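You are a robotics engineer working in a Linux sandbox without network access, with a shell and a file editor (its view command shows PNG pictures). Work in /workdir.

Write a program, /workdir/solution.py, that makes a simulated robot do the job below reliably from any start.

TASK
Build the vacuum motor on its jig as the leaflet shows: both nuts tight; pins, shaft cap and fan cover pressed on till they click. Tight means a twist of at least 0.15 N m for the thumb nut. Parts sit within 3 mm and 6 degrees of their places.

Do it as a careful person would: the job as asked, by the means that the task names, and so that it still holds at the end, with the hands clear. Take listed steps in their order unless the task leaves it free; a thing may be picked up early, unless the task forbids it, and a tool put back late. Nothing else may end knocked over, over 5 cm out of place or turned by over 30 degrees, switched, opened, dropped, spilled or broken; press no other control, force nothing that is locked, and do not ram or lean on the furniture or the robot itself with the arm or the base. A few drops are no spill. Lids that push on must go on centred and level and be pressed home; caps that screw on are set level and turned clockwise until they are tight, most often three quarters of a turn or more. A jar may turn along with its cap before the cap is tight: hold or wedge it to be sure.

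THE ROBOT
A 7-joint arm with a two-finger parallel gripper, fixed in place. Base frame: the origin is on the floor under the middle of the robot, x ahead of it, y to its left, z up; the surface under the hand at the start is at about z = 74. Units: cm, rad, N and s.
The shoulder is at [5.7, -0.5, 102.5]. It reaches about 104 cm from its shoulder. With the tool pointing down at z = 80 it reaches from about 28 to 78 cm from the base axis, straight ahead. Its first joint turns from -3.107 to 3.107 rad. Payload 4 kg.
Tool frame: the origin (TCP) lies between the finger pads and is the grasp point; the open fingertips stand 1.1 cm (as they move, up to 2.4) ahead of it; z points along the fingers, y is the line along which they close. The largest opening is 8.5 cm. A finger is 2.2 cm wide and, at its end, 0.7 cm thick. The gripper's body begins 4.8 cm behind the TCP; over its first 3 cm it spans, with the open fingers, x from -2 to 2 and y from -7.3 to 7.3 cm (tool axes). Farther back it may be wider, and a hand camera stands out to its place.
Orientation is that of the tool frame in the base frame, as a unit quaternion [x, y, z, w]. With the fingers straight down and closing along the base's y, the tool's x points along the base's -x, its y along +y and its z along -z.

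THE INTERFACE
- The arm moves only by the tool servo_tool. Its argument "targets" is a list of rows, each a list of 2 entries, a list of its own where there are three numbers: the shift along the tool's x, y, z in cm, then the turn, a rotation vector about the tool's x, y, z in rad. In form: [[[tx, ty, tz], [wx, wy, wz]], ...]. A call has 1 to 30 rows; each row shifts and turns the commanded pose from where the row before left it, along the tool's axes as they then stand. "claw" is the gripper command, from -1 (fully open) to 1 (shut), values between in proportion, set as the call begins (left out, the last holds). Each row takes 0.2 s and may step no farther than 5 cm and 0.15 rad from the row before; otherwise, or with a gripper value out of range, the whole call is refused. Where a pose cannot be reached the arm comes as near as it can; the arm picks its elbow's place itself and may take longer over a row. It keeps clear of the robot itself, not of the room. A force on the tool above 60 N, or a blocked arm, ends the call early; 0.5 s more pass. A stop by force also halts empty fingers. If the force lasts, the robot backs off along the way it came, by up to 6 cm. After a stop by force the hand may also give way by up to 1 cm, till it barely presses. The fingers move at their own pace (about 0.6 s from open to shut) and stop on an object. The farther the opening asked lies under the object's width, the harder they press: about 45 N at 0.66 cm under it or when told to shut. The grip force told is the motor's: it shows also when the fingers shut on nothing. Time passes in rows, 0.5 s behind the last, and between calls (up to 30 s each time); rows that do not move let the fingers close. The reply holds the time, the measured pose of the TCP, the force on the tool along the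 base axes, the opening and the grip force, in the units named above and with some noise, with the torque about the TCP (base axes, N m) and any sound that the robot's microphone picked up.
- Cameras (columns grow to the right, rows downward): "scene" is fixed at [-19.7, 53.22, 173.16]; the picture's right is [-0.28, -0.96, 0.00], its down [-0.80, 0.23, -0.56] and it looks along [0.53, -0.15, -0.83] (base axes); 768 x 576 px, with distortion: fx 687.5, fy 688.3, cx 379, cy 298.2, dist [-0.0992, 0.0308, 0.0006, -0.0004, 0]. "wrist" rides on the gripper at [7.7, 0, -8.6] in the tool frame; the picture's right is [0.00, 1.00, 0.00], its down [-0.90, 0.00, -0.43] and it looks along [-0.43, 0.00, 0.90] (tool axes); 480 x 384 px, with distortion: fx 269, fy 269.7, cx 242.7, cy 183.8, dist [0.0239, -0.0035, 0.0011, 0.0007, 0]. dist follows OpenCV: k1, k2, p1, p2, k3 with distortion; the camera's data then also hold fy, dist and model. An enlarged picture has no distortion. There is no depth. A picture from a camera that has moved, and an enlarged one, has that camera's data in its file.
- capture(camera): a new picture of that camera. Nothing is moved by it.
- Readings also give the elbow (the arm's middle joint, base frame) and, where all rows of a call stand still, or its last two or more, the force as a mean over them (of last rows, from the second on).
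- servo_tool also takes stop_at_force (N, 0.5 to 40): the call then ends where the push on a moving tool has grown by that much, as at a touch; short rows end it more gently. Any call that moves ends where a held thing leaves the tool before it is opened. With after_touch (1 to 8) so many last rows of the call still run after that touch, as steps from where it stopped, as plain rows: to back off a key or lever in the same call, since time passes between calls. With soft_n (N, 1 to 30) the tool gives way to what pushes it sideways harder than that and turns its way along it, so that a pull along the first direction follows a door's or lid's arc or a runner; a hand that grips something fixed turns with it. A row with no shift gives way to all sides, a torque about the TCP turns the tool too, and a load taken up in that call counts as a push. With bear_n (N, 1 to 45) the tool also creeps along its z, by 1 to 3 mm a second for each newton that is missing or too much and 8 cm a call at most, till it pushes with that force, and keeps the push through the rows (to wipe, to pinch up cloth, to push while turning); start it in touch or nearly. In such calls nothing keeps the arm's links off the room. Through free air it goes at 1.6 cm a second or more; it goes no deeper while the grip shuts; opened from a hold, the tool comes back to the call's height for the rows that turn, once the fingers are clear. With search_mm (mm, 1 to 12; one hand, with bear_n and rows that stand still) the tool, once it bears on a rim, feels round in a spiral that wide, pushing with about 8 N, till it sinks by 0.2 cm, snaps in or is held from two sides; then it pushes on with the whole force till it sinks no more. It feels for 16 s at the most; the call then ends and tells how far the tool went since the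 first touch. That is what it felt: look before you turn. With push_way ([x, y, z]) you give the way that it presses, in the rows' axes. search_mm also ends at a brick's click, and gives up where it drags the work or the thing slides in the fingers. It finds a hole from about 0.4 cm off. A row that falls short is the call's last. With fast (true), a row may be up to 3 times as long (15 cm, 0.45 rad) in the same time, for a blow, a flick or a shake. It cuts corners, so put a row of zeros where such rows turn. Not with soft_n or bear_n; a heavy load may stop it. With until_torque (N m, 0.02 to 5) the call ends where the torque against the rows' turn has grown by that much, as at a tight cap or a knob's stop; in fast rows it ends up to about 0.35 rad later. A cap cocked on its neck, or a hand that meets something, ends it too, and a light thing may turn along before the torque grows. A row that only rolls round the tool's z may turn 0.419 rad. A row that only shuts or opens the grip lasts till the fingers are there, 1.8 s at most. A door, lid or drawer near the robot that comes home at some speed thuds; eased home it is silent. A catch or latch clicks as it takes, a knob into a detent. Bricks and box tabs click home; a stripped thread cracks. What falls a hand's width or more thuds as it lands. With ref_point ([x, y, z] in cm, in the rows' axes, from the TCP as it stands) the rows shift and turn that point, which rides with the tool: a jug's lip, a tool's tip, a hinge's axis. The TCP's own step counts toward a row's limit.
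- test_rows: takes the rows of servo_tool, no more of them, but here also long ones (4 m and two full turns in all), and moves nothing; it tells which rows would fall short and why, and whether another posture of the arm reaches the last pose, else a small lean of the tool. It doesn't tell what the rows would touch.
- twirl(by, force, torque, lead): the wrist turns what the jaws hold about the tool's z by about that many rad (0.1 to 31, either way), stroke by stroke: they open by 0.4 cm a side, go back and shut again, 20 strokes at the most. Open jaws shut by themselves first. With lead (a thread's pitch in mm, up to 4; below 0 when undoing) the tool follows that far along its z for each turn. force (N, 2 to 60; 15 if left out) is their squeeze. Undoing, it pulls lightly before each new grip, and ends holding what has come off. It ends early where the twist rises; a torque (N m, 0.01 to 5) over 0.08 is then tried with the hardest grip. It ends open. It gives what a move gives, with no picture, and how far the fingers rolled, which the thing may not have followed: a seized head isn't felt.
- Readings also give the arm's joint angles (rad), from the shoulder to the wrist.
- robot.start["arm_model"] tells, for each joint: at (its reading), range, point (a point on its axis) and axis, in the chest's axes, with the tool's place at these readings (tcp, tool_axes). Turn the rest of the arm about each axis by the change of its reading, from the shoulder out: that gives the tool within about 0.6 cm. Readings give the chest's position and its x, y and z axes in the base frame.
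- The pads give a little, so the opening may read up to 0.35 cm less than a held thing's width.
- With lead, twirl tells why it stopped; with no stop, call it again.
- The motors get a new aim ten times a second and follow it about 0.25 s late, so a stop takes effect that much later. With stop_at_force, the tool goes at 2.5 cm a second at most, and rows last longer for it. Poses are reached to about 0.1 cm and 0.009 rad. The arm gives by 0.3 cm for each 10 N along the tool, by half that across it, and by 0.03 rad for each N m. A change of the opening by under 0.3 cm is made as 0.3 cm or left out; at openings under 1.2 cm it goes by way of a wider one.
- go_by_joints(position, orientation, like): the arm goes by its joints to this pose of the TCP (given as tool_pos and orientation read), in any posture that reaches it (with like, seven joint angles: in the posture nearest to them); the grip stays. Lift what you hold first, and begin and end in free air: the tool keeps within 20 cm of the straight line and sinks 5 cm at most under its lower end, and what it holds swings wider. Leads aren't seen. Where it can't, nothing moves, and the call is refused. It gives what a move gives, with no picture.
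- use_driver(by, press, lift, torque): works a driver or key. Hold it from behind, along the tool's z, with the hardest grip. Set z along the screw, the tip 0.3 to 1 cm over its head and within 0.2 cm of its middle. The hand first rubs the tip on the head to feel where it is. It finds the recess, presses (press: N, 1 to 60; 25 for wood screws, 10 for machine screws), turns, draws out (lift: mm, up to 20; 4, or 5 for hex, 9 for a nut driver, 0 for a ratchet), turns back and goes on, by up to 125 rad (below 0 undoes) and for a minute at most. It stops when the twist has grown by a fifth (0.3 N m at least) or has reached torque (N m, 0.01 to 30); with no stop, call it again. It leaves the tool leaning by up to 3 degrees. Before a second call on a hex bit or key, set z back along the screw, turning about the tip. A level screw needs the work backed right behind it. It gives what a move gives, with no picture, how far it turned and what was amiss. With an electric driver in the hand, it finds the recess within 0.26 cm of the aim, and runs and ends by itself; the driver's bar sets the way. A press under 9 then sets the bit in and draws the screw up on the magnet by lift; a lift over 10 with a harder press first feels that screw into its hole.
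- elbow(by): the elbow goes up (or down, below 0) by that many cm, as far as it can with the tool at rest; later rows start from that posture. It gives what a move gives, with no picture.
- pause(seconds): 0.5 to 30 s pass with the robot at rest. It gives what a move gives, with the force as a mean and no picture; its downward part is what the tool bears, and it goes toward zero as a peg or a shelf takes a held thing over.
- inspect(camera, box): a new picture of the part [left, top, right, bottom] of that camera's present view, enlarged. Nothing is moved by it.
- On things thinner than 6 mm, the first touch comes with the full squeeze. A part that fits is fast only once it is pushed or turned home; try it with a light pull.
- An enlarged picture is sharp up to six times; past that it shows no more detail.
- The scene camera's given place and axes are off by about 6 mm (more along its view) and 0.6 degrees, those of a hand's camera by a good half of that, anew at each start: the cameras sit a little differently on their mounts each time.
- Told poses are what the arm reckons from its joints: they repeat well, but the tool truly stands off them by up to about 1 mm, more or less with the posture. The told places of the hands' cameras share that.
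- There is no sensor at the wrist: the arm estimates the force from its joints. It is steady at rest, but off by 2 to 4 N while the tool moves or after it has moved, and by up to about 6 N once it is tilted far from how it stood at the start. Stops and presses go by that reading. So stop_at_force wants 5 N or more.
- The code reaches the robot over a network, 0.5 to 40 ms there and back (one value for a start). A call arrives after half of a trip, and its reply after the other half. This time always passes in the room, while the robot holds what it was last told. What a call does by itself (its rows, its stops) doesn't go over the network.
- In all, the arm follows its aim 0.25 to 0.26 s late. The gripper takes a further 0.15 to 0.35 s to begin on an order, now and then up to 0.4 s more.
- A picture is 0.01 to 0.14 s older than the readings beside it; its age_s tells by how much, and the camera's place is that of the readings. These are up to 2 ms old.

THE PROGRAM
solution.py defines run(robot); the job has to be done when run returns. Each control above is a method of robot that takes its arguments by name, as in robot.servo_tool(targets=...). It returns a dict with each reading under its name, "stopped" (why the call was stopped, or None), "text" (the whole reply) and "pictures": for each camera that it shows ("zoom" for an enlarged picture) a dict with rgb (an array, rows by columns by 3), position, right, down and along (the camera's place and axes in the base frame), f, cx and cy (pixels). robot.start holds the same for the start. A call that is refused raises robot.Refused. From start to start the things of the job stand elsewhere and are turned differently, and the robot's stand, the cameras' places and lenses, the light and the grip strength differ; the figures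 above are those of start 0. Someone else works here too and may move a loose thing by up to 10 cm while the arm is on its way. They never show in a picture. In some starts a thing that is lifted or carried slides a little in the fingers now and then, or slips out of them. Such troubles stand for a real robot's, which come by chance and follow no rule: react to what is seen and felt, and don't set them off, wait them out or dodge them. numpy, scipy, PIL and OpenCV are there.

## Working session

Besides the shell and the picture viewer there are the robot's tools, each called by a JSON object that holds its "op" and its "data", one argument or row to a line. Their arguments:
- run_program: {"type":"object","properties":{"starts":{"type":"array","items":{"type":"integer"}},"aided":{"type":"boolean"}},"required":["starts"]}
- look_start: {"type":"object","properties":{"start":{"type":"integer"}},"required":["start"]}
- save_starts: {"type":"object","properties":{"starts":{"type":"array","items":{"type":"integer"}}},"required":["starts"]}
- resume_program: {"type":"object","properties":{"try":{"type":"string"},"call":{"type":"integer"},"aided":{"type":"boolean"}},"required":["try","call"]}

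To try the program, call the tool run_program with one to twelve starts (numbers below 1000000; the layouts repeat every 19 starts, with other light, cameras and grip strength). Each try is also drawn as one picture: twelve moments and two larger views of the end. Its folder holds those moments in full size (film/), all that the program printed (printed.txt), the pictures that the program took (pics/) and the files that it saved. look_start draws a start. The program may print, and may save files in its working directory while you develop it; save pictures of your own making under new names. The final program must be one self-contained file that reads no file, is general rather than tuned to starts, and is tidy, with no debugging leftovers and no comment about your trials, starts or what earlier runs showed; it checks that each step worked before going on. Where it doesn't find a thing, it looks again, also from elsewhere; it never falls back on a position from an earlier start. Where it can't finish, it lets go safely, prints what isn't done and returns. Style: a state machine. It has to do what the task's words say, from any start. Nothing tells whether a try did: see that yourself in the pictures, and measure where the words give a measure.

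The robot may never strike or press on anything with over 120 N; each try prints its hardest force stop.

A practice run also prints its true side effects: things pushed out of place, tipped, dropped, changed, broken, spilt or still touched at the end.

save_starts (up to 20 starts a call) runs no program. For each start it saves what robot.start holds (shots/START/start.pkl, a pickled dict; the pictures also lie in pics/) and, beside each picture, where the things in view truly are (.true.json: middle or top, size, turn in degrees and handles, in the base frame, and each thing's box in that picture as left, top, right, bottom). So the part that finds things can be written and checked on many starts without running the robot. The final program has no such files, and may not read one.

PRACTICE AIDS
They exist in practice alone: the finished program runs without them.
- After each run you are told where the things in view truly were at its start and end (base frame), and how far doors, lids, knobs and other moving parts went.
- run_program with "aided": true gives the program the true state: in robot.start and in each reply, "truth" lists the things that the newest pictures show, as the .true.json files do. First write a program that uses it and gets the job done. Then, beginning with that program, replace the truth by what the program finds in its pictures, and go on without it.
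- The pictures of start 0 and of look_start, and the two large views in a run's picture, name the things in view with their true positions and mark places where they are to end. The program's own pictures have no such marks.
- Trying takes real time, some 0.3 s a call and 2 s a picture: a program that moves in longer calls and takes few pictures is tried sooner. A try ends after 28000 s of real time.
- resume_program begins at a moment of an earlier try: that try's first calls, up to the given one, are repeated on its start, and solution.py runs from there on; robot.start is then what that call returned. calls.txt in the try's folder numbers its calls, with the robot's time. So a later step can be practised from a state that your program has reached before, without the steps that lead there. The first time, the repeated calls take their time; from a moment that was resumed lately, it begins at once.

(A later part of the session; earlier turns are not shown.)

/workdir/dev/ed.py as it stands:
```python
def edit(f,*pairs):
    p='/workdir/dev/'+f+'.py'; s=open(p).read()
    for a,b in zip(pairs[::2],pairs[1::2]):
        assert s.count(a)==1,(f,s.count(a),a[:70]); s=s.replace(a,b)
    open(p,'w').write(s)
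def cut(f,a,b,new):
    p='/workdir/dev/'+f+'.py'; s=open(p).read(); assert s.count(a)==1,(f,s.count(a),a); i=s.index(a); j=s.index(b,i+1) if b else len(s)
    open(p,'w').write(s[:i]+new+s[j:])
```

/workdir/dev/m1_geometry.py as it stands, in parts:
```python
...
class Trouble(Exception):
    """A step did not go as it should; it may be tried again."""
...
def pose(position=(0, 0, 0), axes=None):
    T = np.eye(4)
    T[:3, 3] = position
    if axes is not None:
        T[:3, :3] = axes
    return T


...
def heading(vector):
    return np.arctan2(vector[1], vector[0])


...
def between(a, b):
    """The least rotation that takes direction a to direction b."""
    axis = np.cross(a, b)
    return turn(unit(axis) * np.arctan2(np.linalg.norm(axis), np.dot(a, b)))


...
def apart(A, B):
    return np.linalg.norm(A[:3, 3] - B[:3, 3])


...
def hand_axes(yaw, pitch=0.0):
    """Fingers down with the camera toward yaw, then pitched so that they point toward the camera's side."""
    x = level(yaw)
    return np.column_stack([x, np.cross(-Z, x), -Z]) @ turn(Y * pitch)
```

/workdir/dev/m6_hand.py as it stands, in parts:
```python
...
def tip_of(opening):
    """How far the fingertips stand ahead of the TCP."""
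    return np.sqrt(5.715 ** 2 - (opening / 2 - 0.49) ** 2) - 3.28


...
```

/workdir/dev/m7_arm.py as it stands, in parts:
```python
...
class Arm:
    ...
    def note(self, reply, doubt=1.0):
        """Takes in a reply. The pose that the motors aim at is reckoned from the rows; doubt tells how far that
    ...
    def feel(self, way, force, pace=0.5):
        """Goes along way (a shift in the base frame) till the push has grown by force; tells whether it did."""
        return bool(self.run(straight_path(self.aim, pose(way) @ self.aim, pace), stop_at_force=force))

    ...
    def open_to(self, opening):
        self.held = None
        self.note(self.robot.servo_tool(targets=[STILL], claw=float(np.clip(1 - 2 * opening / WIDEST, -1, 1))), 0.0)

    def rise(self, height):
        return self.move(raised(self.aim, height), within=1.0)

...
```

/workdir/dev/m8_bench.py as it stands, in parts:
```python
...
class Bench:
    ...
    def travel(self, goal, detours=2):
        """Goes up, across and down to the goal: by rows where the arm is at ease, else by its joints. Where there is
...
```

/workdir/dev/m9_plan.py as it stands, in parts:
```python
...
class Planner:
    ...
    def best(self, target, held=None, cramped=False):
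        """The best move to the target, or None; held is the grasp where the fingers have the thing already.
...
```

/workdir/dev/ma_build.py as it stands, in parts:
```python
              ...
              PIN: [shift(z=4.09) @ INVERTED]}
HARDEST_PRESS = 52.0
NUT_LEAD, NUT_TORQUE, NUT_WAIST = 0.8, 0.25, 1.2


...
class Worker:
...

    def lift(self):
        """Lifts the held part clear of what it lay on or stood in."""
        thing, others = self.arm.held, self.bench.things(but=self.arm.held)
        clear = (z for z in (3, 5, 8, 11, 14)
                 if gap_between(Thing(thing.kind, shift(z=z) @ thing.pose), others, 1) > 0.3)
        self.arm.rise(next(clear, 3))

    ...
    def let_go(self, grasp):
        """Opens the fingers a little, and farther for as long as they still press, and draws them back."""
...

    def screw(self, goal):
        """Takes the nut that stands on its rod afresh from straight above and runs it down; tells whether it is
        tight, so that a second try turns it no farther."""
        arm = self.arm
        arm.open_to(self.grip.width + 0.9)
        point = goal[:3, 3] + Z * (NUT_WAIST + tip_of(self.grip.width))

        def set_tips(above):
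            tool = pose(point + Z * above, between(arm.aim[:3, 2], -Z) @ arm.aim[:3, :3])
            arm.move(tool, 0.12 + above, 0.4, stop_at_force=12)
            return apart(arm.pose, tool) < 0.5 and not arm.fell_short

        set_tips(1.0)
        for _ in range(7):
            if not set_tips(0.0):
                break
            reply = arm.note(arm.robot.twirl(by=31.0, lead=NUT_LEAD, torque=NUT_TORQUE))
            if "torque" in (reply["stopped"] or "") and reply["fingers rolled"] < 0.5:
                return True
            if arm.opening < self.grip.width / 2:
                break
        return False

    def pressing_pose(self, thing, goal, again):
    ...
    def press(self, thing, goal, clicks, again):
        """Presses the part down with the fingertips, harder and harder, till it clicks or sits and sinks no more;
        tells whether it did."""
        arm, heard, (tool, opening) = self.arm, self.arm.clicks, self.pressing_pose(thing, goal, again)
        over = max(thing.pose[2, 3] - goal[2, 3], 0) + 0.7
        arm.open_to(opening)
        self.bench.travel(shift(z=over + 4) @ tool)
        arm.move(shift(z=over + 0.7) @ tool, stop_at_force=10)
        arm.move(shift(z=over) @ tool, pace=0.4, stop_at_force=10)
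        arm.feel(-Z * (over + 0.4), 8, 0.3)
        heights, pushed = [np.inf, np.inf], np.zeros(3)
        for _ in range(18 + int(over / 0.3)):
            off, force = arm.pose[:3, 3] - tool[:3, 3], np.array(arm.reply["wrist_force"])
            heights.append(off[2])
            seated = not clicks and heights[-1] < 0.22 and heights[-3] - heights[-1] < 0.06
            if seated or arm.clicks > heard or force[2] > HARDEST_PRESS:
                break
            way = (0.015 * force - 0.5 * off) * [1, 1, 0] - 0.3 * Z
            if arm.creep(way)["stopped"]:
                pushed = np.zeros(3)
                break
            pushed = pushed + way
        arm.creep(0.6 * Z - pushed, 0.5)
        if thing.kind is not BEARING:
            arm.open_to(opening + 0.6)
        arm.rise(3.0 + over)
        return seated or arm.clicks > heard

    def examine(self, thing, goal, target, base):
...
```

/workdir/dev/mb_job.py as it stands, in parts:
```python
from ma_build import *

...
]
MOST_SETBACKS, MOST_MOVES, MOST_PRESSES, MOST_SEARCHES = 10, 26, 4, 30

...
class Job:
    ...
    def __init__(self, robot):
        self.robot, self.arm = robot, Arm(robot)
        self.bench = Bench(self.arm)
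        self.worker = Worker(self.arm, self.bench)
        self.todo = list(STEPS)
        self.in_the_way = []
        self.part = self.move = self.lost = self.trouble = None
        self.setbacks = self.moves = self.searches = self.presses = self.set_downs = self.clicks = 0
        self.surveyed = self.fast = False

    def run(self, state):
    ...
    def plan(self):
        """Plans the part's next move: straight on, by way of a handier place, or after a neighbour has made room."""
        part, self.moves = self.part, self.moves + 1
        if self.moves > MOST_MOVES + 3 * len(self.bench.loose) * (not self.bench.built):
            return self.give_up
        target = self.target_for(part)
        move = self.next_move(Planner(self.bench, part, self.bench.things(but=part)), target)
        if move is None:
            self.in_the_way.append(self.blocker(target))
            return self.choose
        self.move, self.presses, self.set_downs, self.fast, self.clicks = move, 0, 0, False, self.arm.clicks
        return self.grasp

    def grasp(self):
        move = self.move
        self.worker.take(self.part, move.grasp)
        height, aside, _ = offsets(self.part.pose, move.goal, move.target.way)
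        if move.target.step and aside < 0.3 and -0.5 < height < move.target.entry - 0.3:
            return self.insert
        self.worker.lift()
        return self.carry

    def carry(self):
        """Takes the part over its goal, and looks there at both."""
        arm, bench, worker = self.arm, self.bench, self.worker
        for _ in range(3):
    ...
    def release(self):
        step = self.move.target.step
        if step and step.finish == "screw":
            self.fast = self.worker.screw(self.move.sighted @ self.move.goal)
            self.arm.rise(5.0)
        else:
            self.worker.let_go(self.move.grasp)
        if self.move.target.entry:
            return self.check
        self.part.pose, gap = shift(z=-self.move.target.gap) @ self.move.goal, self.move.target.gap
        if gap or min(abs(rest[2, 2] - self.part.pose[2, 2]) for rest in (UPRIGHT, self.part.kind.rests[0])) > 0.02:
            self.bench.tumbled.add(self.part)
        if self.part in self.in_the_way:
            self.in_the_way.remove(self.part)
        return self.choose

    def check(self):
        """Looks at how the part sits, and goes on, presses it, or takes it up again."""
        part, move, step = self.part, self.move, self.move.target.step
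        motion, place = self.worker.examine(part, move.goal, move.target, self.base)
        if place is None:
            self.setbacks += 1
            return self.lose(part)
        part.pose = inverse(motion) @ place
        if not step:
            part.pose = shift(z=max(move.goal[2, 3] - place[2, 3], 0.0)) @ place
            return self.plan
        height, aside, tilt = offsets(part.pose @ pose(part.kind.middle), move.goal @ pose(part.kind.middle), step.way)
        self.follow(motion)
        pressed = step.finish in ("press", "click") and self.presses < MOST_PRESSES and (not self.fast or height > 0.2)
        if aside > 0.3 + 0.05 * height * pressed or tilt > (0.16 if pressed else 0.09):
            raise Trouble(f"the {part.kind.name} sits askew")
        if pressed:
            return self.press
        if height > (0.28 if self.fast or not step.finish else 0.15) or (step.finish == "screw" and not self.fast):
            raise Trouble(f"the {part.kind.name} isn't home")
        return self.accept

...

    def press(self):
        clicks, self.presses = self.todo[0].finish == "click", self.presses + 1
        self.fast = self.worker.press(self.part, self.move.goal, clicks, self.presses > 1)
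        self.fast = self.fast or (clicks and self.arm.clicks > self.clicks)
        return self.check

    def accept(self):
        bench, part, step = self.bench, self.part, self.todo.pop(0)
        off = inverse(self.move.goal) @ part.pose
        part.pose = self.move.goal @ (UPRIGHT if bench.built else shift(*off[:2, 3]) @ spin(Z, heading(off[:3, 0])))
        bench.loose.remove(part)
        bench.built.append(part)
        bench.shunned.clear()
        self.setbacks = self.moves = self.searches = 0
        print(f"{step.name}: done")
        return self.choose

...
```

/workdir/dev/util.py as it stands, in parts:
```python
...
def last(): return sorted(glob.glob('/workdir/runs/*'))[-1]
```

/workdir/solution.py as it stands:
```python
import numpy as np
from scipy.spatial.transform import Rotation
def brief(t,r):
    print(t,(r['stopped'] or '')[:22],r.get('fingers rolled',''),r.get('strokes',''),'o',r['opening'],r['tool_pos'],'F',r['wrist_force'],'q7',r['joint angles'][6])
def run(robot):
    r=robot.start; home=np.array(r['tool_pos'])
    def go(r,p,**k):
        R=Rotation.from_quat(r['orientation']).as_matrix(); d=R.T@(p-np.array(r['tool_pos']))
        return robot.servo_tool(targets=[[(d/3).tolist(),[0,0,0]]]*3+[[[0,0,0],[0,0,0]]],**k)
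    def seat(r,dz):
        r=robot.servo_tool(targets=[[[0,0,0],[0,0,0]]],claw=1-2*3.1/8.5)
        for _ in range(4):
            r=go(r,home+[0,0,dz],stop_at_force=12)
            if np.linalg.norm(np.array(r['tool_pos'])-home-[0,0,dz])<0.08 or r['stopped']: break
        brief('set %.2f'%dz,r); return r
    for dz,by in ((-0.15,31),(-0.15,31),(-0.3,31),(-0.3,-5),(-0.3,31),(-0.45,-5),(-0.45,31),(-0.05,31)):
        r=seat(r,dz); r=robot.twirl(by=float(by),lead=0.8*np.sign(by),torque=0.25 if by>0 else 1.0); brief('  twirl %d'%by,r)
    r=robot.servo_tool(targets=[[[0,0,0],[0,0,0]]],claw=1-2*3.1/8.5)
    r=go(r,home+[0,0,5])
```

```bash
cd /workdir; grep -n -A7 "^NUT = \|^BRACKET = " dev/m3_parts.py | head -30; sed -i 's/for dz,by in .*/for dz,by in ((-0.2,31),(-0.55,-4),(-0.55,31),(-0.65,-4),(-0.65,31),(-0.78,-4),(-0.78,31),(-0.2,31),(-0.2,31)):/' solution.py
```

```text
167:BRACKET = Kind(
168-    "fan bracket",
169-    [Round(6.39, 1.59, 1.78, "dim"), Round(5.91, 1.78, 2.08, "dim", bore=0.69),
170-     Round(1.77, 2.08, 2.94, "dim", bore=1.32), Box((-2.9, 2.9), (-4.2, 4.2), (0, 1.59), None, 1.7)],
171-    [circle(6.395, 1.78), circle(1.773, 2.95), circle(1.322, 2.9), circle(0.69, 2.3),
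172-     both_ways([circle(0.272, 2.09, ROD, 14)] + [circle(0.371, 2.09, at, 12) for at in VENTS])],
173-    paint=[hole(0.65, 2.3)] + [Round(0.37, 2.0, 2.1, "hole", at=s * at) for s in SIDES for at in VENTS],
174-    period=np.pi, most_tilt=1.2)
--
176:NUT = Kind(
177-    "thumb nut",
178-    [Round(1.07, 0.8, 1.65, "warm", bore=0.27), Round(0.61, 0, 0.8, "warm", bore=0.27)],
179-    [circle(1.072, 1.64, count=32), circle(0.273, 1.64), circle(0.613, 0)],
180-    paint=[Round(0.27, 0.05, 1.6, "dark")], barrels=(0, 1), rests=(UPRIGHT, LYING, LEANING, INVERTED),
181-    underside=[circle(1.072, 0.8, count=32), circle(0.273, 0)])
182-
183-SPACER = Kind(
```

{"op": "resume_program", "data": {
  "try": "052_start127",
  "call": 641
}}

```text
start 127: the program ran to its end; ended at 1691 s after 37 calls; force stops 0; side effects: none; picture: runs/055_start127/film.png
truly, at the start (base frame, cm): end frame middle [37.8, 27.8, 79.8], turned -114.0 degrees; wound stator middle [30.0, 39.8, 76.3], turned 170.0 degrees; wound rotor middle [82.6, 14.9, 76.0], turned -116.0 degrees; fan bracket middle [44.0, 61.2, 75.5], turned 100.0 degrees; shaft spacer middle [54.1, 4.0, 74.5], turned -18.0 degrees; fan impeller middle [48.5, 42.5, 75.0], turned -49.0 degrees; flanged collar middle [65.1, 17.0, 74.5], turned -157.0 degrees; inlet seal middle [69.2, 25.6, 74.5], turned -148.0 degrees; motor bearing middle [74.9, -2.6, 74.4], turned 33.0 degrees; brush holder middle [45.3, 16.7, 74.7], turned 74.0 degrees; motor bearing middle [92.8, 6.8, 74.4], turned -59.0 degrees; brush holder middle [64.8, 34.9, 74.7], turned 167.0 degrees; shaft cap middle [58.5, 8.9, 74.7], turned 63.0 degrees; fan cover middle [90.5, -9.6, 76.7], turned 81.0 degrees; lock pin middle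 [61.2, 5.6, 74.6], turned -79.0 degrees; lock pin middle [57.5, 22.9, 76.0], turned 72.0 degrees
truly, at the end (base frame, cm): end frame middle [59.8, 25.7, 82.0], turned 140.0 degrees; wound stator middle [59.9, 25.7, 82.8], turned 140.0 degrees; wound rotor middle [60.0, 25.6, 83.6], turned 97.0 degrees; fan bracket middle [60.2, 25.5, 85.8], turned 140.0 degrees; shaft spacer middle [54.1, 4.0, 74.5], turned -18.0 degrees; fan impeller middle [48.5, 42.5, 75.0], turned -49.0 degrees; flanged collar middle [64.5, -2.9, 74.5], turned -127.0 degrees; inlet seal middle [69.2, 25.6, 74.5], turned -148.0 degrees; motor bearing middle [60.3, 25.3, 87.0], turned -40.0 degrees; brush holder middle [62.7, 23.3, 78.7], turned -39.0 degrees; shaft cap middle [58.5, 8.9, 74.7], turned 63.0 degrees; fan cover middle [90.5, -9.6, 76.7], turned 81.0 degrees; lock pin middle [63.2, 22.9, 79.5], turned -130.0 degrees; thumb nut middle [48.4, 8.1, 74.9], turned -139.0 degrees; thumb nut middle [62.5, 28.0, 87.2], turned -114.0 degrees; leaflet middle [84.3, 40.3, 87.3], turned -49.0 degrees
set -0.20    o 3.24 [59.55, 26.94, 89.16] F [-1.0, -1.1, 0.4] q7 -2.812
  twirl 31 the twist at the wrist 0.192 2 o 3.24 [59.52, 26.86, 89.22] F [-0.5, 0.1, -1.1] q7 -0.443
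set -0.55    o 3.24 [59.56, 27.0, 88.86] F [-1.9, -1.3, 1.7] q7 -0.445
  twirl -4  -3.997 3 o 3.24 [59.36, 26.84, 89.02] F [-1.6, -2.4, -1.3] q7 0.302
set -0.55    o 3.24 [59.61, 26.9, 88.83] F [-1.2, -1.5, -0.9] q7 0.302
  twirl 31 the twist at the wrist 3.159 5 o 3.24 [59.44, 26.81, 88.91] F [-3.0, -1.2, -0.9] q7 -1.375
set -0.65    o 3.28 [59.58, 26.94, 88.81] F [-2.9, -3.9, 6.2] q7 -1.379
  twirl -4  -3.997 2 o 3.24 [59.36, 26.85, 89.0] F [0.2, -1.6, 1.4] q7 2.175
set -0.65    o 3.28 [59.57, 26.94, 88.89] F [-0.3, -1.7, 9.1] q7 2.173
  twirl 31 the twist at the wrist 3.875 3 o 3.24 [59.4, 26.76, 88.94] F [-0.6, -1.5, -0.9] q7 -0.478
set -0.78    o 3.08 [59.59, 26.81, 88.84] F [-5.6, -5.6, 12.6] q7 -0.487
  twirl -4  -3.997 3 o 3.24 [59.39, 26.77, 89.04] F [-1.2, -1.6, -0.9] q7 0.251
set -0.78    o 3.24 [59.54, 26.98, 88.63] F [1.5, -3.5, 0.1] q7 0.25
  twirl 31 the grip shut on nothi 3.543 4 o 4.64 [58.3, 26.04, 89.03] F [0.5, 0.1, -3.4] q7 -1.363
set -0.20 stopped in row 3: the    o 4.64 [58.39, 26.11, 89.06] F [-1.9, -2.2, -0.2] q7 -1.37
  twirl 31 the jaws are shut, and 0.0 0 o 4.6 [58.35, 26.04, 89.05] F [1.6, 0.8, -0.4] q7 -1.368
set -0.20 stopped in row 3: the    o 4.6 [58.39, 26.07, 89.06] F [-3.1, -3.1, 0.3] q7 -1.372
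  twirl 31 the jaws are shut, and 0.0 0 o 4.6 [58.35, 26.04, 89.05] F [-1.0, -1.4, -0.4] q7 -1.375
```

```bash
cd /workdir
cat > solution.py <<'E'
import numpy as np
from scipy.spatial.transform import Rotation
Z0=[[0,0,0],[0,0,0]]
def brief(t,r): print(t,(r['stopped'] or '')[:30],'o',r['opening'],r['tool_pos'],'F',r['wrist_force'])
def run(robot):
    r=robot.start; home=np.array(r['tool_pos'])
    def go(r,p,**k):
        R=Rotation.from_quat(r['orientation']).as_matrix(); d=R.T@(p-np.array(r['tool_pos']))
        return robot.servo_tool(targets=[[(d/3).tolist(),[0,0,0]]]*3+[Z0],**k)
    up=[[0,0,-0.1],[0,0,0]]
    for force in (7,6,5):
        r=robot.servo_tool(targets=[Z0],claw=1-2*3.1/8.5)
        r=go(r,home-[0,0,.3]); r=go(r,home-[0,0,.3]); r=robot.servo_tool(targets=[Z0],claw=1.0); brief('grip',r); p=np.array(r['tool_pos'])
        r=robot.servo_tool(targets=[up]*10+[Z0],stop_at_force=force); brief(' pull %d'%force,r)
        r=go(r,p); brief(' back',r)
    for k in range(5):
        r=robot.servo_tool(targets=[up]*2+[Z0]); brief(' step',r)
    r=go(r,p); brief(' back',r)
    r=robot.servo_tool(targets=[Z0],claw=1-2*3.1/8.5); r=go(r,home+[0,0,2])
    for force in (6,5,4):
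        r=go(r,home+[0,0,2]); r=robot.servo_tool(targets=[up]*10+[Z0],stop_at_force=force); brief('free pull %d'%force,r)
E
awk '/^STATE press #786/{p=1} p{print; n++} n>34{exit}' runs/040_start50/log.txt | cut -c1-150; grep -h "askew" runs/041_start98/printed.txt runs/047_start10[47]/printed.txt
```

```text
STATE press #786 [fan cover] fan cover 
#787 servo 1 {'claw': -0.15} t 1796.3 [41.13, 30.09, 100.3] F [2.2, -2.7, 1.8] o 4.85 q   
#788 go_by 0 {'like': [1.05, 0.49, 0.3, 1.56, 0.34, 1.06, -0.74]} t 1800.0 [47.63, 28.37, 97.49] F [3.3, -0.6, 1.0] o 4.85 q [1.0, 0.5, 0.3, 1.6, 0.3,
#789 go_by 0 {'like': [0.53, 0.63, 0.0, 1.22, 0.0, 1.29, 0.1]} t 1803.1 [53.44, 27.94, 96.96] F [1.7, -1.6, 0.2] o 4.85 q [0.5, 0.6, 0.0, 1.2, -0.0, 1
#790 servo 2 {'stop_at_force': 10} t 1805.2 [53.43, 27.89, 93.73] F [1.5, -0.4, 0.3] o 4.85 q   
#791 servo 3 {'stop_at_force': 10} t 1806.3 [53.43, 27.91, 92.99] F [2.0, -1.2, 0.5] o 4.85 q   
#792 servo 6 {'stop_at_force': 8} t 1808.1 [53.43, 27.88, 92.17] F [2.2, -1.3, 1.8] o 4.88 q [0.5, 0.7, 0.0, 1.3, -0.0, 1.2, 0.1] stopped in row 6: th
#793 servo 4  t 1809.4 [53.55, 27.9, 92.17] F [1.4, -1.0, 3.0] o 4.88 q   
#794 servo 4  t 1810.8 [53.58, 27.97, 92.12] F [0.9, -1.4, 10.1] o 4.92 q   
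#795 servo 4  t 1812.1 [53.57, 27.98, 92.11] F [2.4, -1.0, 12.8] o 4.92 q   
#796 servo 4  t 1813.4 [53.58, 27.99, 92.1] F [0.2, -1.3, 17.3] o 4.96 q   
#797 servo 4  t 1815.5 [53.54, 28.06, 92.14] F [1.1, -0.9, 23.1] o 4.67 q   
#798 servo 4  t 1816.9 [53.54, 28.05, 92.14] F [2.1, 0.7, 26.0] o 4.67 q   
#799 servo 4  t 1818.2 [53.55, 28.04, 92.13] F [-0.3, 0.1, 30.5] o 4.67 q   
#800 servo 4  t 1819.5 [53.54, 28.05, 92.12] F [0.4, 0.4, 34.7] o 4.71 q   
#801 servo 4  t 1820.9 [53.54, 28.03, 92.12] F [0.5, 1.0, 37.5] o 4.77 q   
#802 servo 4  t 1822.2 [53.55, 28.02, 92.11] F [-0.6, 0.2, 41.9] o 4.81 q   
#803 servo 4  t 1824.3 [53.61, 27.97, 92.17] F [1.2, 0.5, 45.5] o 4.48 q   
#804 servo 4  t 1826.4 [53.54, 28.05, 91.96] F [3.4, 3.0, 45.4] o 5.32 q   
#805 servo 3  t 1827.5 [53.55, 28.04, 91.94] F [1.0, 2.2, 50.0] o 5.36 q   
#806 servo 4  t 1828.8 [53.53, 28.05, 91.92] F [2.2, 2.7, 54.3] o 5.43 q   
#807 servo 10  t 1831.2 [53.56, 27.9, 92.46] F [2.3, -1.2, 0.0] o 4.92 q [0.5, 0.7, 0.0, 1.3, -0.0, 1.2, 0.1] stopped in row 10: the held thing left t
#808 servo 1 {'claw': -0.29} t 1832.1 [53.56, 27.9, 92.47] F [2.3, -1.5, 0.2] o 5.53 q   
#809 servo 3  t 1833.2 [53.56, 27.89, 96.51] F [2.5, -1.9, -0.3] o 5.53 q   
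STATE check #809 [fan cover] fan cover 
#810 servo 4  t 1834.8 [53.31, 27.85, 105.92] F [1.4, -1.5, 0.6] o 5.53 q   
#812 servo 13  t 1838.1 [41.18, 30.06, 100.37] F [0.9, -2.8, 1.2] o 5.53 q   
FIT f0813_353 sight work step [-0.023  0.001 -0.019 -0.    -0.     0.001] borne 0.50 [-0.004 -0.035 -0.019] yaw 0.0 tilt 0.0
FIT f0813_354 examine fan cover step [ 0.268  0.208  0.31   0.001  0.026 -0.   ] borne 0.59 [53.61  28.172 85.814] yaw -74.9 tilt 1.4
FIT f0813_355 examine fan cover step [ 0.294  0.227 -0.623 -0.004  0.029  0.   ] borne 0.58 [53.626 28.176 85.801] yaw -74.9 tilt 1.6
FIT f0813_356 examine fan cover step [-0.089  0.111 -1.012  0.011  0.036  0.   ] borne 0.31 [53.221 28.1   86.333] yaw -74.9 tilt 2.1
FIT f0813_357 examine fan cover step [-0.11   0.031 -0.743 -0.011 -0.04   0.   ] borne 0.10 [53.407 27.961 87.523] yaw -74.9 tilt 2.5
FIT f0813_358 examine fan cover step [ 0.014  0.04  -0.085 -0.004  0.034  0.   ] borne 0.04 [53.327 27.987 89.099] yaw -74.9 tilt 1.9
FIT f0813_359 examine fan cover step [-0.065 -0.008  0.201 -0.005 -0.012  0.   ] borne 0.00 [53.371 27.935 90.304] yaw -74.9 tilt 0.8
SAY fan cover: the fan cover sits askew
fan cover: the fan cover sits askew
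end frame: the end frame sits askew
```

{"op": "resume_program", "data": {
  "try": "052_start127",
  "call": 641
}}

```text
start 127: the program ran to its end; ended at 1499 s after 32 calls; force stops 0; side effects: none; picture: runs/056_start127/film.png
truly, at the start (base frame, cm): end frame middle [37.8, 27.8, 79.8], turned -114.0 degrees; wound stator middle [30.0, 39.8, 76.3], turned 170.0 degrees; wound rotor middle [82.6, 14.9, 76.0], turned -116.0 degrees; fan bracket middle [44.0, 61.2, 75.5], turned 100.0 degrees; shaft spacer middle [54.1, 4.0, 74.5], turned -18.0 degrees; fan impeller middle [48.5, 42.5, 75.0], turned -49.0 degrees; flanged collar middle [65.1, 17.0, 74.5], turned -157.0 degrees; inlet seal middle [69.2, 25.6, 74.5], turned -148.0 degrees; motor bearing middle [74.9, -2.6, 74.4], turned 33.0 degrees; brush holder middle [45.3, 16.7, 74.7], turned 74.0 degrees; motor bearing middle [92.8, 6.8, 74.4], turned -59.0 degrees; brush holder middle [64.8, 34.9, 74.7], turned 167.0 degrees; shaft cap middle [58.5, 8.9, 74.7], turned 63.0 degrees; fan cover middle [90.5, -9.6, 76.7], turned 81.0 degrees; lock pin middle [61.2, 5.6, 74.6], turned -79.0 degrees; lock pin middle [57.5, 22.9, 76.0], turned 72.0 degrees
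truly, at the end (base frame, cm): end frame middle [56.9, 24.4, 81.2], turned 135.0 degrees; wound stator middle [56.9, 24.5, 82.1], turned 135.0 degrees; wound rotor middle [56.9, 24.4, 82.9], turned 96.0 degrees; fan bracket middle [57.0, 24.4, 85.1], turned 135.0 degrees; shaft spacer middle [54.1, 4.0, 74.5], turned -18.0 degrees; fan impeller middle [48.5, 42.5, 75.0], turned -49.0 degrees; flanged collar middle [64.5, -2.9, 74.5], turned -127.0 degrees; inlet seal middle [69.2, 25.6, 74.5], turned -148.0 degrees; brush holder middle [54.0, 27.4, 78.5], turned 135.0 degrees; motor bearing middle [56.9, 24.4, 86.3], turned -45.0 degrees; brush holder middle [59.9, 21.5, 78.5], turned -45.0 degrees; shaft cap middle [58.5, 8.9, 74.7], turned 63.0 degrees; fan cover middle [90.5, -9.6, 76.7], turned 81.0 degrees; lock pin middle [60.3, 21.1, 79.4], turned -135.0 degrees; lock pin middle [53.6, 27.8, 79.4], turned -46.0 degrees; thumb nut middle [48.4, 8.1, 74.9], turned -139.0 degrees
grip  o 2.12 [59.6, 26.91, 89.16] F [-0.9, -1.5, -1.4]
 pull 7 stopped in row 6: the force on o 2.12 [59.57, 26.95, 89.16] F [-1.1, -1.4, -1.5]
 back  o 2.12 [59.57, 26.95, 89.16] F [-1.3, 0.3, -1.7]
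grip  o 2.12 [59.6, 26.94, 89.06] F [0.0, 0.0, -1.3]
 pull 6 stopped in row 5: the force on o 2.12 [59.6, 26.94, 89.06] F [-0.9, -0.6, -1.5]
 back  o 2.12 [59.6, 26.94, 89.06] F [-0.5, -0.4, -1.6]
grip  o 2.12 [59.51, 26.89, 89.18] F [1.9, -1.4, -1.5]
 pull 5 stopped in row 5: the force on o 2.12 [59.51, 26.9, 89.18] F [1.2, -1.5, -1.6]
 back  o 2.12 [59.51, 26.89, 89.18] F [1.0, -0.8, -1.6]
 step  o 2.12 [59.51, 26.9, 89.18] F [1.8, -3.0, -6.2]
 step  o 2.12 [59.5, 26.9, 89.19] F [2.6, -2.8, -9.3]
 step  o 2.12 [59.37, 26.88, 89.25] F [0.0, -2.5, -11.9]
 step  o 2.12 [59.32, 26.85, 89.32] F [-1.1, -3.8, -14.6]
 step  o 2.12 [59.3, 26.8, 89.38] F [-2.1, -3.9, -15.6]
 back  o 2.12 [59.46, 26.89, 89.32] F [-4.8, -2.5, -11.2]
free pull 6  o 3.12 [59.55, 26.95, 92.41] F [-0.6, -0.9, -3.7]
free pull 5  o 3.12 [59.56, 26.99, 92.35] F [-0.5, -1.2, 0.3]
free pull 4 stopped in row 7: the force on o 3.12 [59.54, 26.92, 91.97] F [0.0, -0.4, -0.5]
```

```bash
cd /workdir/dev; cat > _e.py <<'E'
from ed import *
edit('ma_build',
'''HARDEST_PRESS = 52.0
NUT_LEAD, NUT_TORQUE, NUT_WAIST = 0.8, 0.25, 1.2
''','''HARDEST_PRESS, LIGHT_PULL = 52.0, 7.0
NUT_LEAD, NUT_TORQUE, NUT_WAIST = 0.8, 0.25, 1.2
''',
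'''    def lift(self):
''','''    def resists(self):
        """Pulls lightly on the held part; tells whether it is fast, so that lifting it would lift the work."""
        return self.arm.feel(Z * 1.0, LIGHT_PULL, 0.1)

    def lift(self):
''',
'''    def screw(self, goal):
        """Takes the nut that stands on its rod afresh from straight above and runs it down; tells whether it is
        tight, so that a second try turns it no farther."""
        arm = self.arm
        arm.open_to(self.grip.width + 0.9)
        point = goal[:3, 3] + Z * (NUT_WAIST + tip_of(self.grip.width))

        def set_tips(above):
            tool = pose(point + Z * above, between(arm.aim[:3, 2], -Z) @ arm.aim[:3, :3])
            arm.move(tool, 0.12 + above, 0.4, stop_at_force=12)
            return apart(arm.pose, tool) < 0.5 and not arm.fell_short

        set_tips(1.0)
        for _ in range(7):
            if not set_tips(0.0):
                break
            reply = arm.note(arm.robot.twirl(by=31.0, lead=NUT_LEAD, torque=NUT_TORQUE))
            if "torque" in (reply["stopped"] or "") and reply["fingers rolled"] < 0.5:
                return True
            if arm.opening < self.grip.width / 2:
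                break
        return False
''','''    def stand_over(self, goal):
        """Brings the hand straight over the goal, turned as suits the arm best."""
        point = goal[:3, 3] + Z * 9.0
        tools = (pose(point, hand_axes(heading(point - SHOULDER) + yaw)) for yaw in np.linspace(-1.5, 1.5, 7))
        self.bench.travel(min(tools, key=awkwardness))

    def screw(self, goal, again):
        """Takes the nut that stands on its rod afresh from straight above and runs it down; tells whether it is
        tight, so that a second try turns it no farther. The fingertips follow it down, or they would slide off."""
        arm, width = self.arm, GRIPS[NUT][0].width
        arm.open_to(width + 0.9)
        point = goal[:3, 3] + Z * (NUT_WAIST + tip_of(width))

        def set_tips(above):
            tool = pose(point + Z * above, between(arm.aim[:3, 2], -Z) @ arm.aim[:3, :3])
            arm.move(tool, 0.12 + max(above, 0.0), 0.4, stop_at_force=12)
            return apart(arm.pose, tool) < 0.5 and not arm.fell_short

        set_tips(1.0)
        for count in range(7):
            if not set_tips(-0.07 * min(count + 2 * again, 3)):
                break
            reply = arm.note(arm.robot.twirl(by=31.0, lead=NUT_LEAD, torque=NUT_TORQUE))
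            if abs(arm.opening - width - 1.0) > 0.8:
                break
            if "torque" in (reply["stopped"] or "") and reply["fingers rolled"] < 0.5:
                return True
        return False
''',
'''        """Presses the part down with the fingertips, harder and harder, till it clicks or sits and sinks no more;
        tells whether it did."""
''','''        """Presses the part down with the fingertips, harder and harder, till it clicks or sits and sinks no more.
        Tells whether it did, and how high over its goal the fingertips felt it last."""
''',
'''        return seated or arm.clicks > heard
''','''        return seated or arm.clicks > heard, heights[-1]
''')
edit('mb_job',
'MOST_PRESSES, MOST_SEARCHES','MOST_TRIES, MOST_SEARCHES',
'''        self.part = self.move = self.lost = self.trouble = None
        self.setbacks = self.moves = self.searches = self.presses = self.set_downs = self.clicks = 0
        self.surveyed = self.fast = False
''','''        self.part = self.move = self.fastening = self.lost = self.trouble = None
        self.setbacks = self.moves = self.searches = self.tries = self.set_downs = self.clicks = 0
        self.surveyed, self.fast, self.felt = False, False, np.inf
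''',
'''        self.move, self.presses, self.set_downs, self.fast, self.clicks = move, 0, 0, False, self.arm.clicks
''','''        self.move, self.tries, self.set_downs, self.fast, self.clicks = move, 0, 0, False, self.arm.clicks
''',
'''    def grasp(self):
        move = self.move
''','''    def grasp(self):
        """Takes the part. One that has been pressed or turned onto the work is lifted only if it comes off easily."""
        move, fastening = self.move, self.fastening
''',
'''            return self.insert
        self.worker.lift()
''','''            return self.insert
        if fastening and apart(self.part.pose, fastening.goal) < fastening.target.entry and self.worker.resists():
            self.worker.let_go(move.grasp)
            self.move, self.fast = fastening, self.todo[0].finish != "screw"
            return self.fasten
        self.worker.lift()
''',
'''        if step and step.finish == "screw":
            self.fast = self.worker.screw(self.move.sighted @ self.move.goal)
            self.arm.rise(5.0)
        else:
            self.worker.let_go(self.move.grasp)
''','''        if step and step.finish == "screw":
            return self.tighten
        self.worker.let_go(self.move.grasp)
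''',
'''        """Looks at how the part sits, and goes on, presses it, or takes it up again."""''',
'''        """Looks at how the part sits, and goes on, fastens it, or takes it up again."""''')
cut('mb_job','''        pressed = step.finish in''','''        if height > (0.28''','''        if self.fast and step.finish != "screw":
            height = min(height, self.felt)
        if self.fast and step.finish == "click" and height < 0.2 and aside < 0.6:
            return self.accept
        unfinished = step.finish and self.tries < MOST_TRIES and (not self.fast or height > 0.2)
        if aside > 0.3 + 0.05 * height * bool(unfinished) or tilt > (0.16 if unfinished else 0.09):
            raise Trouble(f"the {part.kind.name} sits askew")
        if unfinished and (step.finish != "screw" or height < step.caught):
            return self.fasten
''')
cut('mb_job','''    def press(self):''','''    def accept(self):''','''    def fasten(self):
        if self.todo[0].finish != "screw":
            return self.press
        self.move.sighted = np.eye(4)
        self.worker.stand_over(self.move.goal)
        return self.tighten

    def tighten(self):
        again, self.fastening, self.tries = self.fastening is not None, self.move, self.tries + 1
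        self.fast = self.worker.screw(self.move.sighted @ self.move.goal, again)
        self.arm.rise(5.0)
        return self.check

    def press(self):
        clicks, self.fastening, self.tries = self.todo[0].finish == "click", self.move, self.tries + 1
        seated, self.felt = self.worker.press(self.part, self.move.goal, clicks, self.tries > 1)
        self.fast = seated or (clicks and (self.fast or self.arm.clicks > self.clicks))
        return self.check

''')
edit('mb_job','''        self.setbacks = self.moves = self.searches = 0
''','''        self.setbacks, self.moves, self.searches, self.fastening = 0, 0, 0, None
''')
E
./py _e.py; sed -n '/    def grasp(self)/,/    def recover/p' mb_job.py; grep -n "def apart" -A4 m1_geometry.py; grep -n "def offsets" -A8 m*.py; grep -h " twirl " ../runs/04*/log.txt ../runs/050*/log.txt | sed -E 's/.* o ([0-9.]+) .*/\1/' | sort -n | uniq -c | tr '\n' ' '
```

```text
    def grasp(self):
        """Takes the part. One that has been pressed or turned onto the work is lifted only if it comes off easily."""
        move, fastening = self.move, self.fastening
        self.worker.take(self.part, move.grasp)
        height, aside, _ = offsets(self.part.pose, move.goal, move.target.way)
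        if move.target.step and aside < 0.3 and -0.5 < height < move.target.entry - 0.3:
            return self.insert
        if fastening and apart(self.part.pose, fastening.goal) < fastening.target.entry and self.worker.resists():
            self.worker.let_go(move.grasp)
            self.move, self.fast = fastening, self.todo[0].finish != "screw"
            return self.fasten
        self.worker.lift()
        return self.carry

    def carry(self):
        """Takes the part over its goal, and looks there at both."""
        arm, bench, worker = self.arm, self.bench, self.worker
        for _ in range(3):
            move = self.move
            bench.travel(worker.hover(move.target, move.goal))
            borne, slid = worker.look_in_hand(self.part)
            if borne < LIKELY:
                raise BadHold(f"the {self.part.kind.name} doesn't show as it was taken")
            if not slid:
                break
            held = Grasp(move.grasp.grip, inverse(self.part.pose) @ arm.pose, 0.0)
            other = Planner(bench, self.part, bench.things(but=self.part)).best(move.target, held)
            if other is None:
                raise BadHold(f"the {self.part.kind.name} has slid too far in the fingers")
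            move.grasp, move.goal = held, other.goal
        near = worker.tool_for(move.target, move.goal, move.target.entry + 2.0)
        if apart(arm.pose, near) > 1.0:
            bench.travel(near)
        if move.target.entry:
            move.sighted, _ = worker.sight(self.base, [arm.picture(Assembly(self.base).skin)])
        return self.insert

    def insert(self):
        move = self.move
        if not self.worker.insert(move.target, move.sighted @ move.goal):
            raise Trouble(f"the {self.part.kind.name} doesn't go in" if move.target.entry else "the place isn't free")
        return self.release

    def release(self):
        step = self.move.target.step
        if step and step.finish == "screw":
            return self.tighten
        self.worker.let_go(self.move.grasp)
        if self.move.target.entry:
            return self.check
        self.part.pose, gap = shift(z=-self.move.target.gap) @ self.move.goal, self.move.target.gap
        if gap or min(abs(rest[2, 2] - self.part.pose[2, 2]) for rest in (UPRIGHT, self.part.kind.rests[0])) > 0.02:
            self.bench.tumbled.add(self.part)
        if self.part in self.in_the_way:
            self.in_the_way.remove(self.part)
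        return self.choose

    def check(self):
        """Looks at how the part sits, and goes on, fastens it, or takes it up again."""
        part, move, step = self.part, self.move, self.move.target.step
        motion, place = self.worker.examine(part, move.goal, move.target, self.base)
        if place is None:
            self.setbacks += 1
            return self.lose(part)
        part.pose = inverse(motion) @ place
        if not step:
            part.pose = shift(z=max(move.goal[2, 3] - place[2, 3], 0.0)) @ place
            return self.plan
        height, aside, tilt = offsets(part.pose @ pose(part.kind.middle), move.goal @ pose(part.kind.middle), step.way)
        self.follow(motion)
        if self.fast and step.finish != "screw":
            height = min(height, self.felt)
        if self.fast and step.finish == "click" and height < 0.2 and aside < 0.6:
            return self.accept
        unfinished = step.finish and self.tries < MOST_TRIES and (not self.fast or height > 0.2)
        if aside > 0.3 + 0.05 * height * bool(unfinished) or tilt > (0.16 if unfinished else 0.09):
            raise Trouble(f"the {part.kind.name} sits askew")
        if unfinished and (step.finish != "screw" or height < step.caught):
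            return self.fasten
        if height > (0.28 if self.fast or not step.finish else 0.15) or (step.finish == "screw" and not self.fast):
            raise Trouble(f"the {part.kind.name} isn't home")
        return self.accept

    def follow(self, motion):
        """Takes over how far the work has shifted and turned within its play on the jig."""
        if self.bench.built:
            motion = shift(*motion[:2, 3]) @ spin(Z, heading(motion[:3, 0]))
            for thing in self.bench.built + [self.part]:
                thing.pose = motion @ thing.pose
            self.move.goal = motion @ self.move.goal

    def fasten(self):
        if self.todo[0].finish != "screw":
            return self.press
        self.move.sighted = np.eye(4)
        self.worker.stand_over(self.move.goal)
        return self.tighten

    def tighten(self):
        again, self.fastening, self.tries = self.fastening is not None, self.move, self.tries + 1
        self.fast = self.worker.screw(self.move.sighted @ self.move.goal, again)
        self.arm.rise(5.0)
        return self.check

    def press(self):
        clicks, self.fastening, self.tries = self.todo[0].finish == "click", self.move, self.tries + 1
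        seated, self.felt = self.worker.press(self.part, self.move.goal, clicks, self.tries > 1)
        self.fast = seated or (clicks and (self.fast or self.arm.clicks > self.clicks))
        return self.check

    def accept(self):
        bench, part, step = self.bench, self.part, self.todo.pop(0)
        off = inverse(self.move.goal) @ part.pose
        part.pose = self.move.goal @ (UPRIGHT if bench.built else shift(*off[:2, 3]) @ spin(Z, heading(off[:3, 0])))
        bench.loose.remove(part)
        bench.built.append(part)
        bench.shunned.clear()
        self.setbacks, self.moves, self.searches, self.fastening = 0, 0, 0, None
        print(f"{step.name}: done")
        return self.choose

    def recover(self):
87:def apart(A, B):
88-    return np.linalg.norm(A[:3, 3] - B[:3, 3])
89-
90-
91-def offsets(place, goal, way):
m1_geometry.py:91:def offsets(place, goal, way):
m1_geometry.py-92-    """How far a pose is from the goal along the goal's way and across it, and by how much it is tilted."""
m1_geometry.py-93-    off = inverse(goal) @ place
m1_geometry.py-94-    height = off[:3, 3] @ way
m1_geometry.py-95-    return height, np.linalg.norm(off[:3, 3] - height * way), angle_between(off[:3, 2], Z)
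m1_geometry.py-96-
m1_geometry.py-97-
m1_geometry.py-98-def hand_axes(yaw, pitch=0.0):
m1_geometry.py-99-    """Fingers down with the camera toward yaw, then pitched so that they point toward the camera's side."""
      1 0.0      43 3.23      30 3.24      29 3.25       7 3.26       2 3.27       3 3.28       1 3.29       1 3.31       1 3.32       5 3.33       1 3.35       4 3.36       1 3.37 
```

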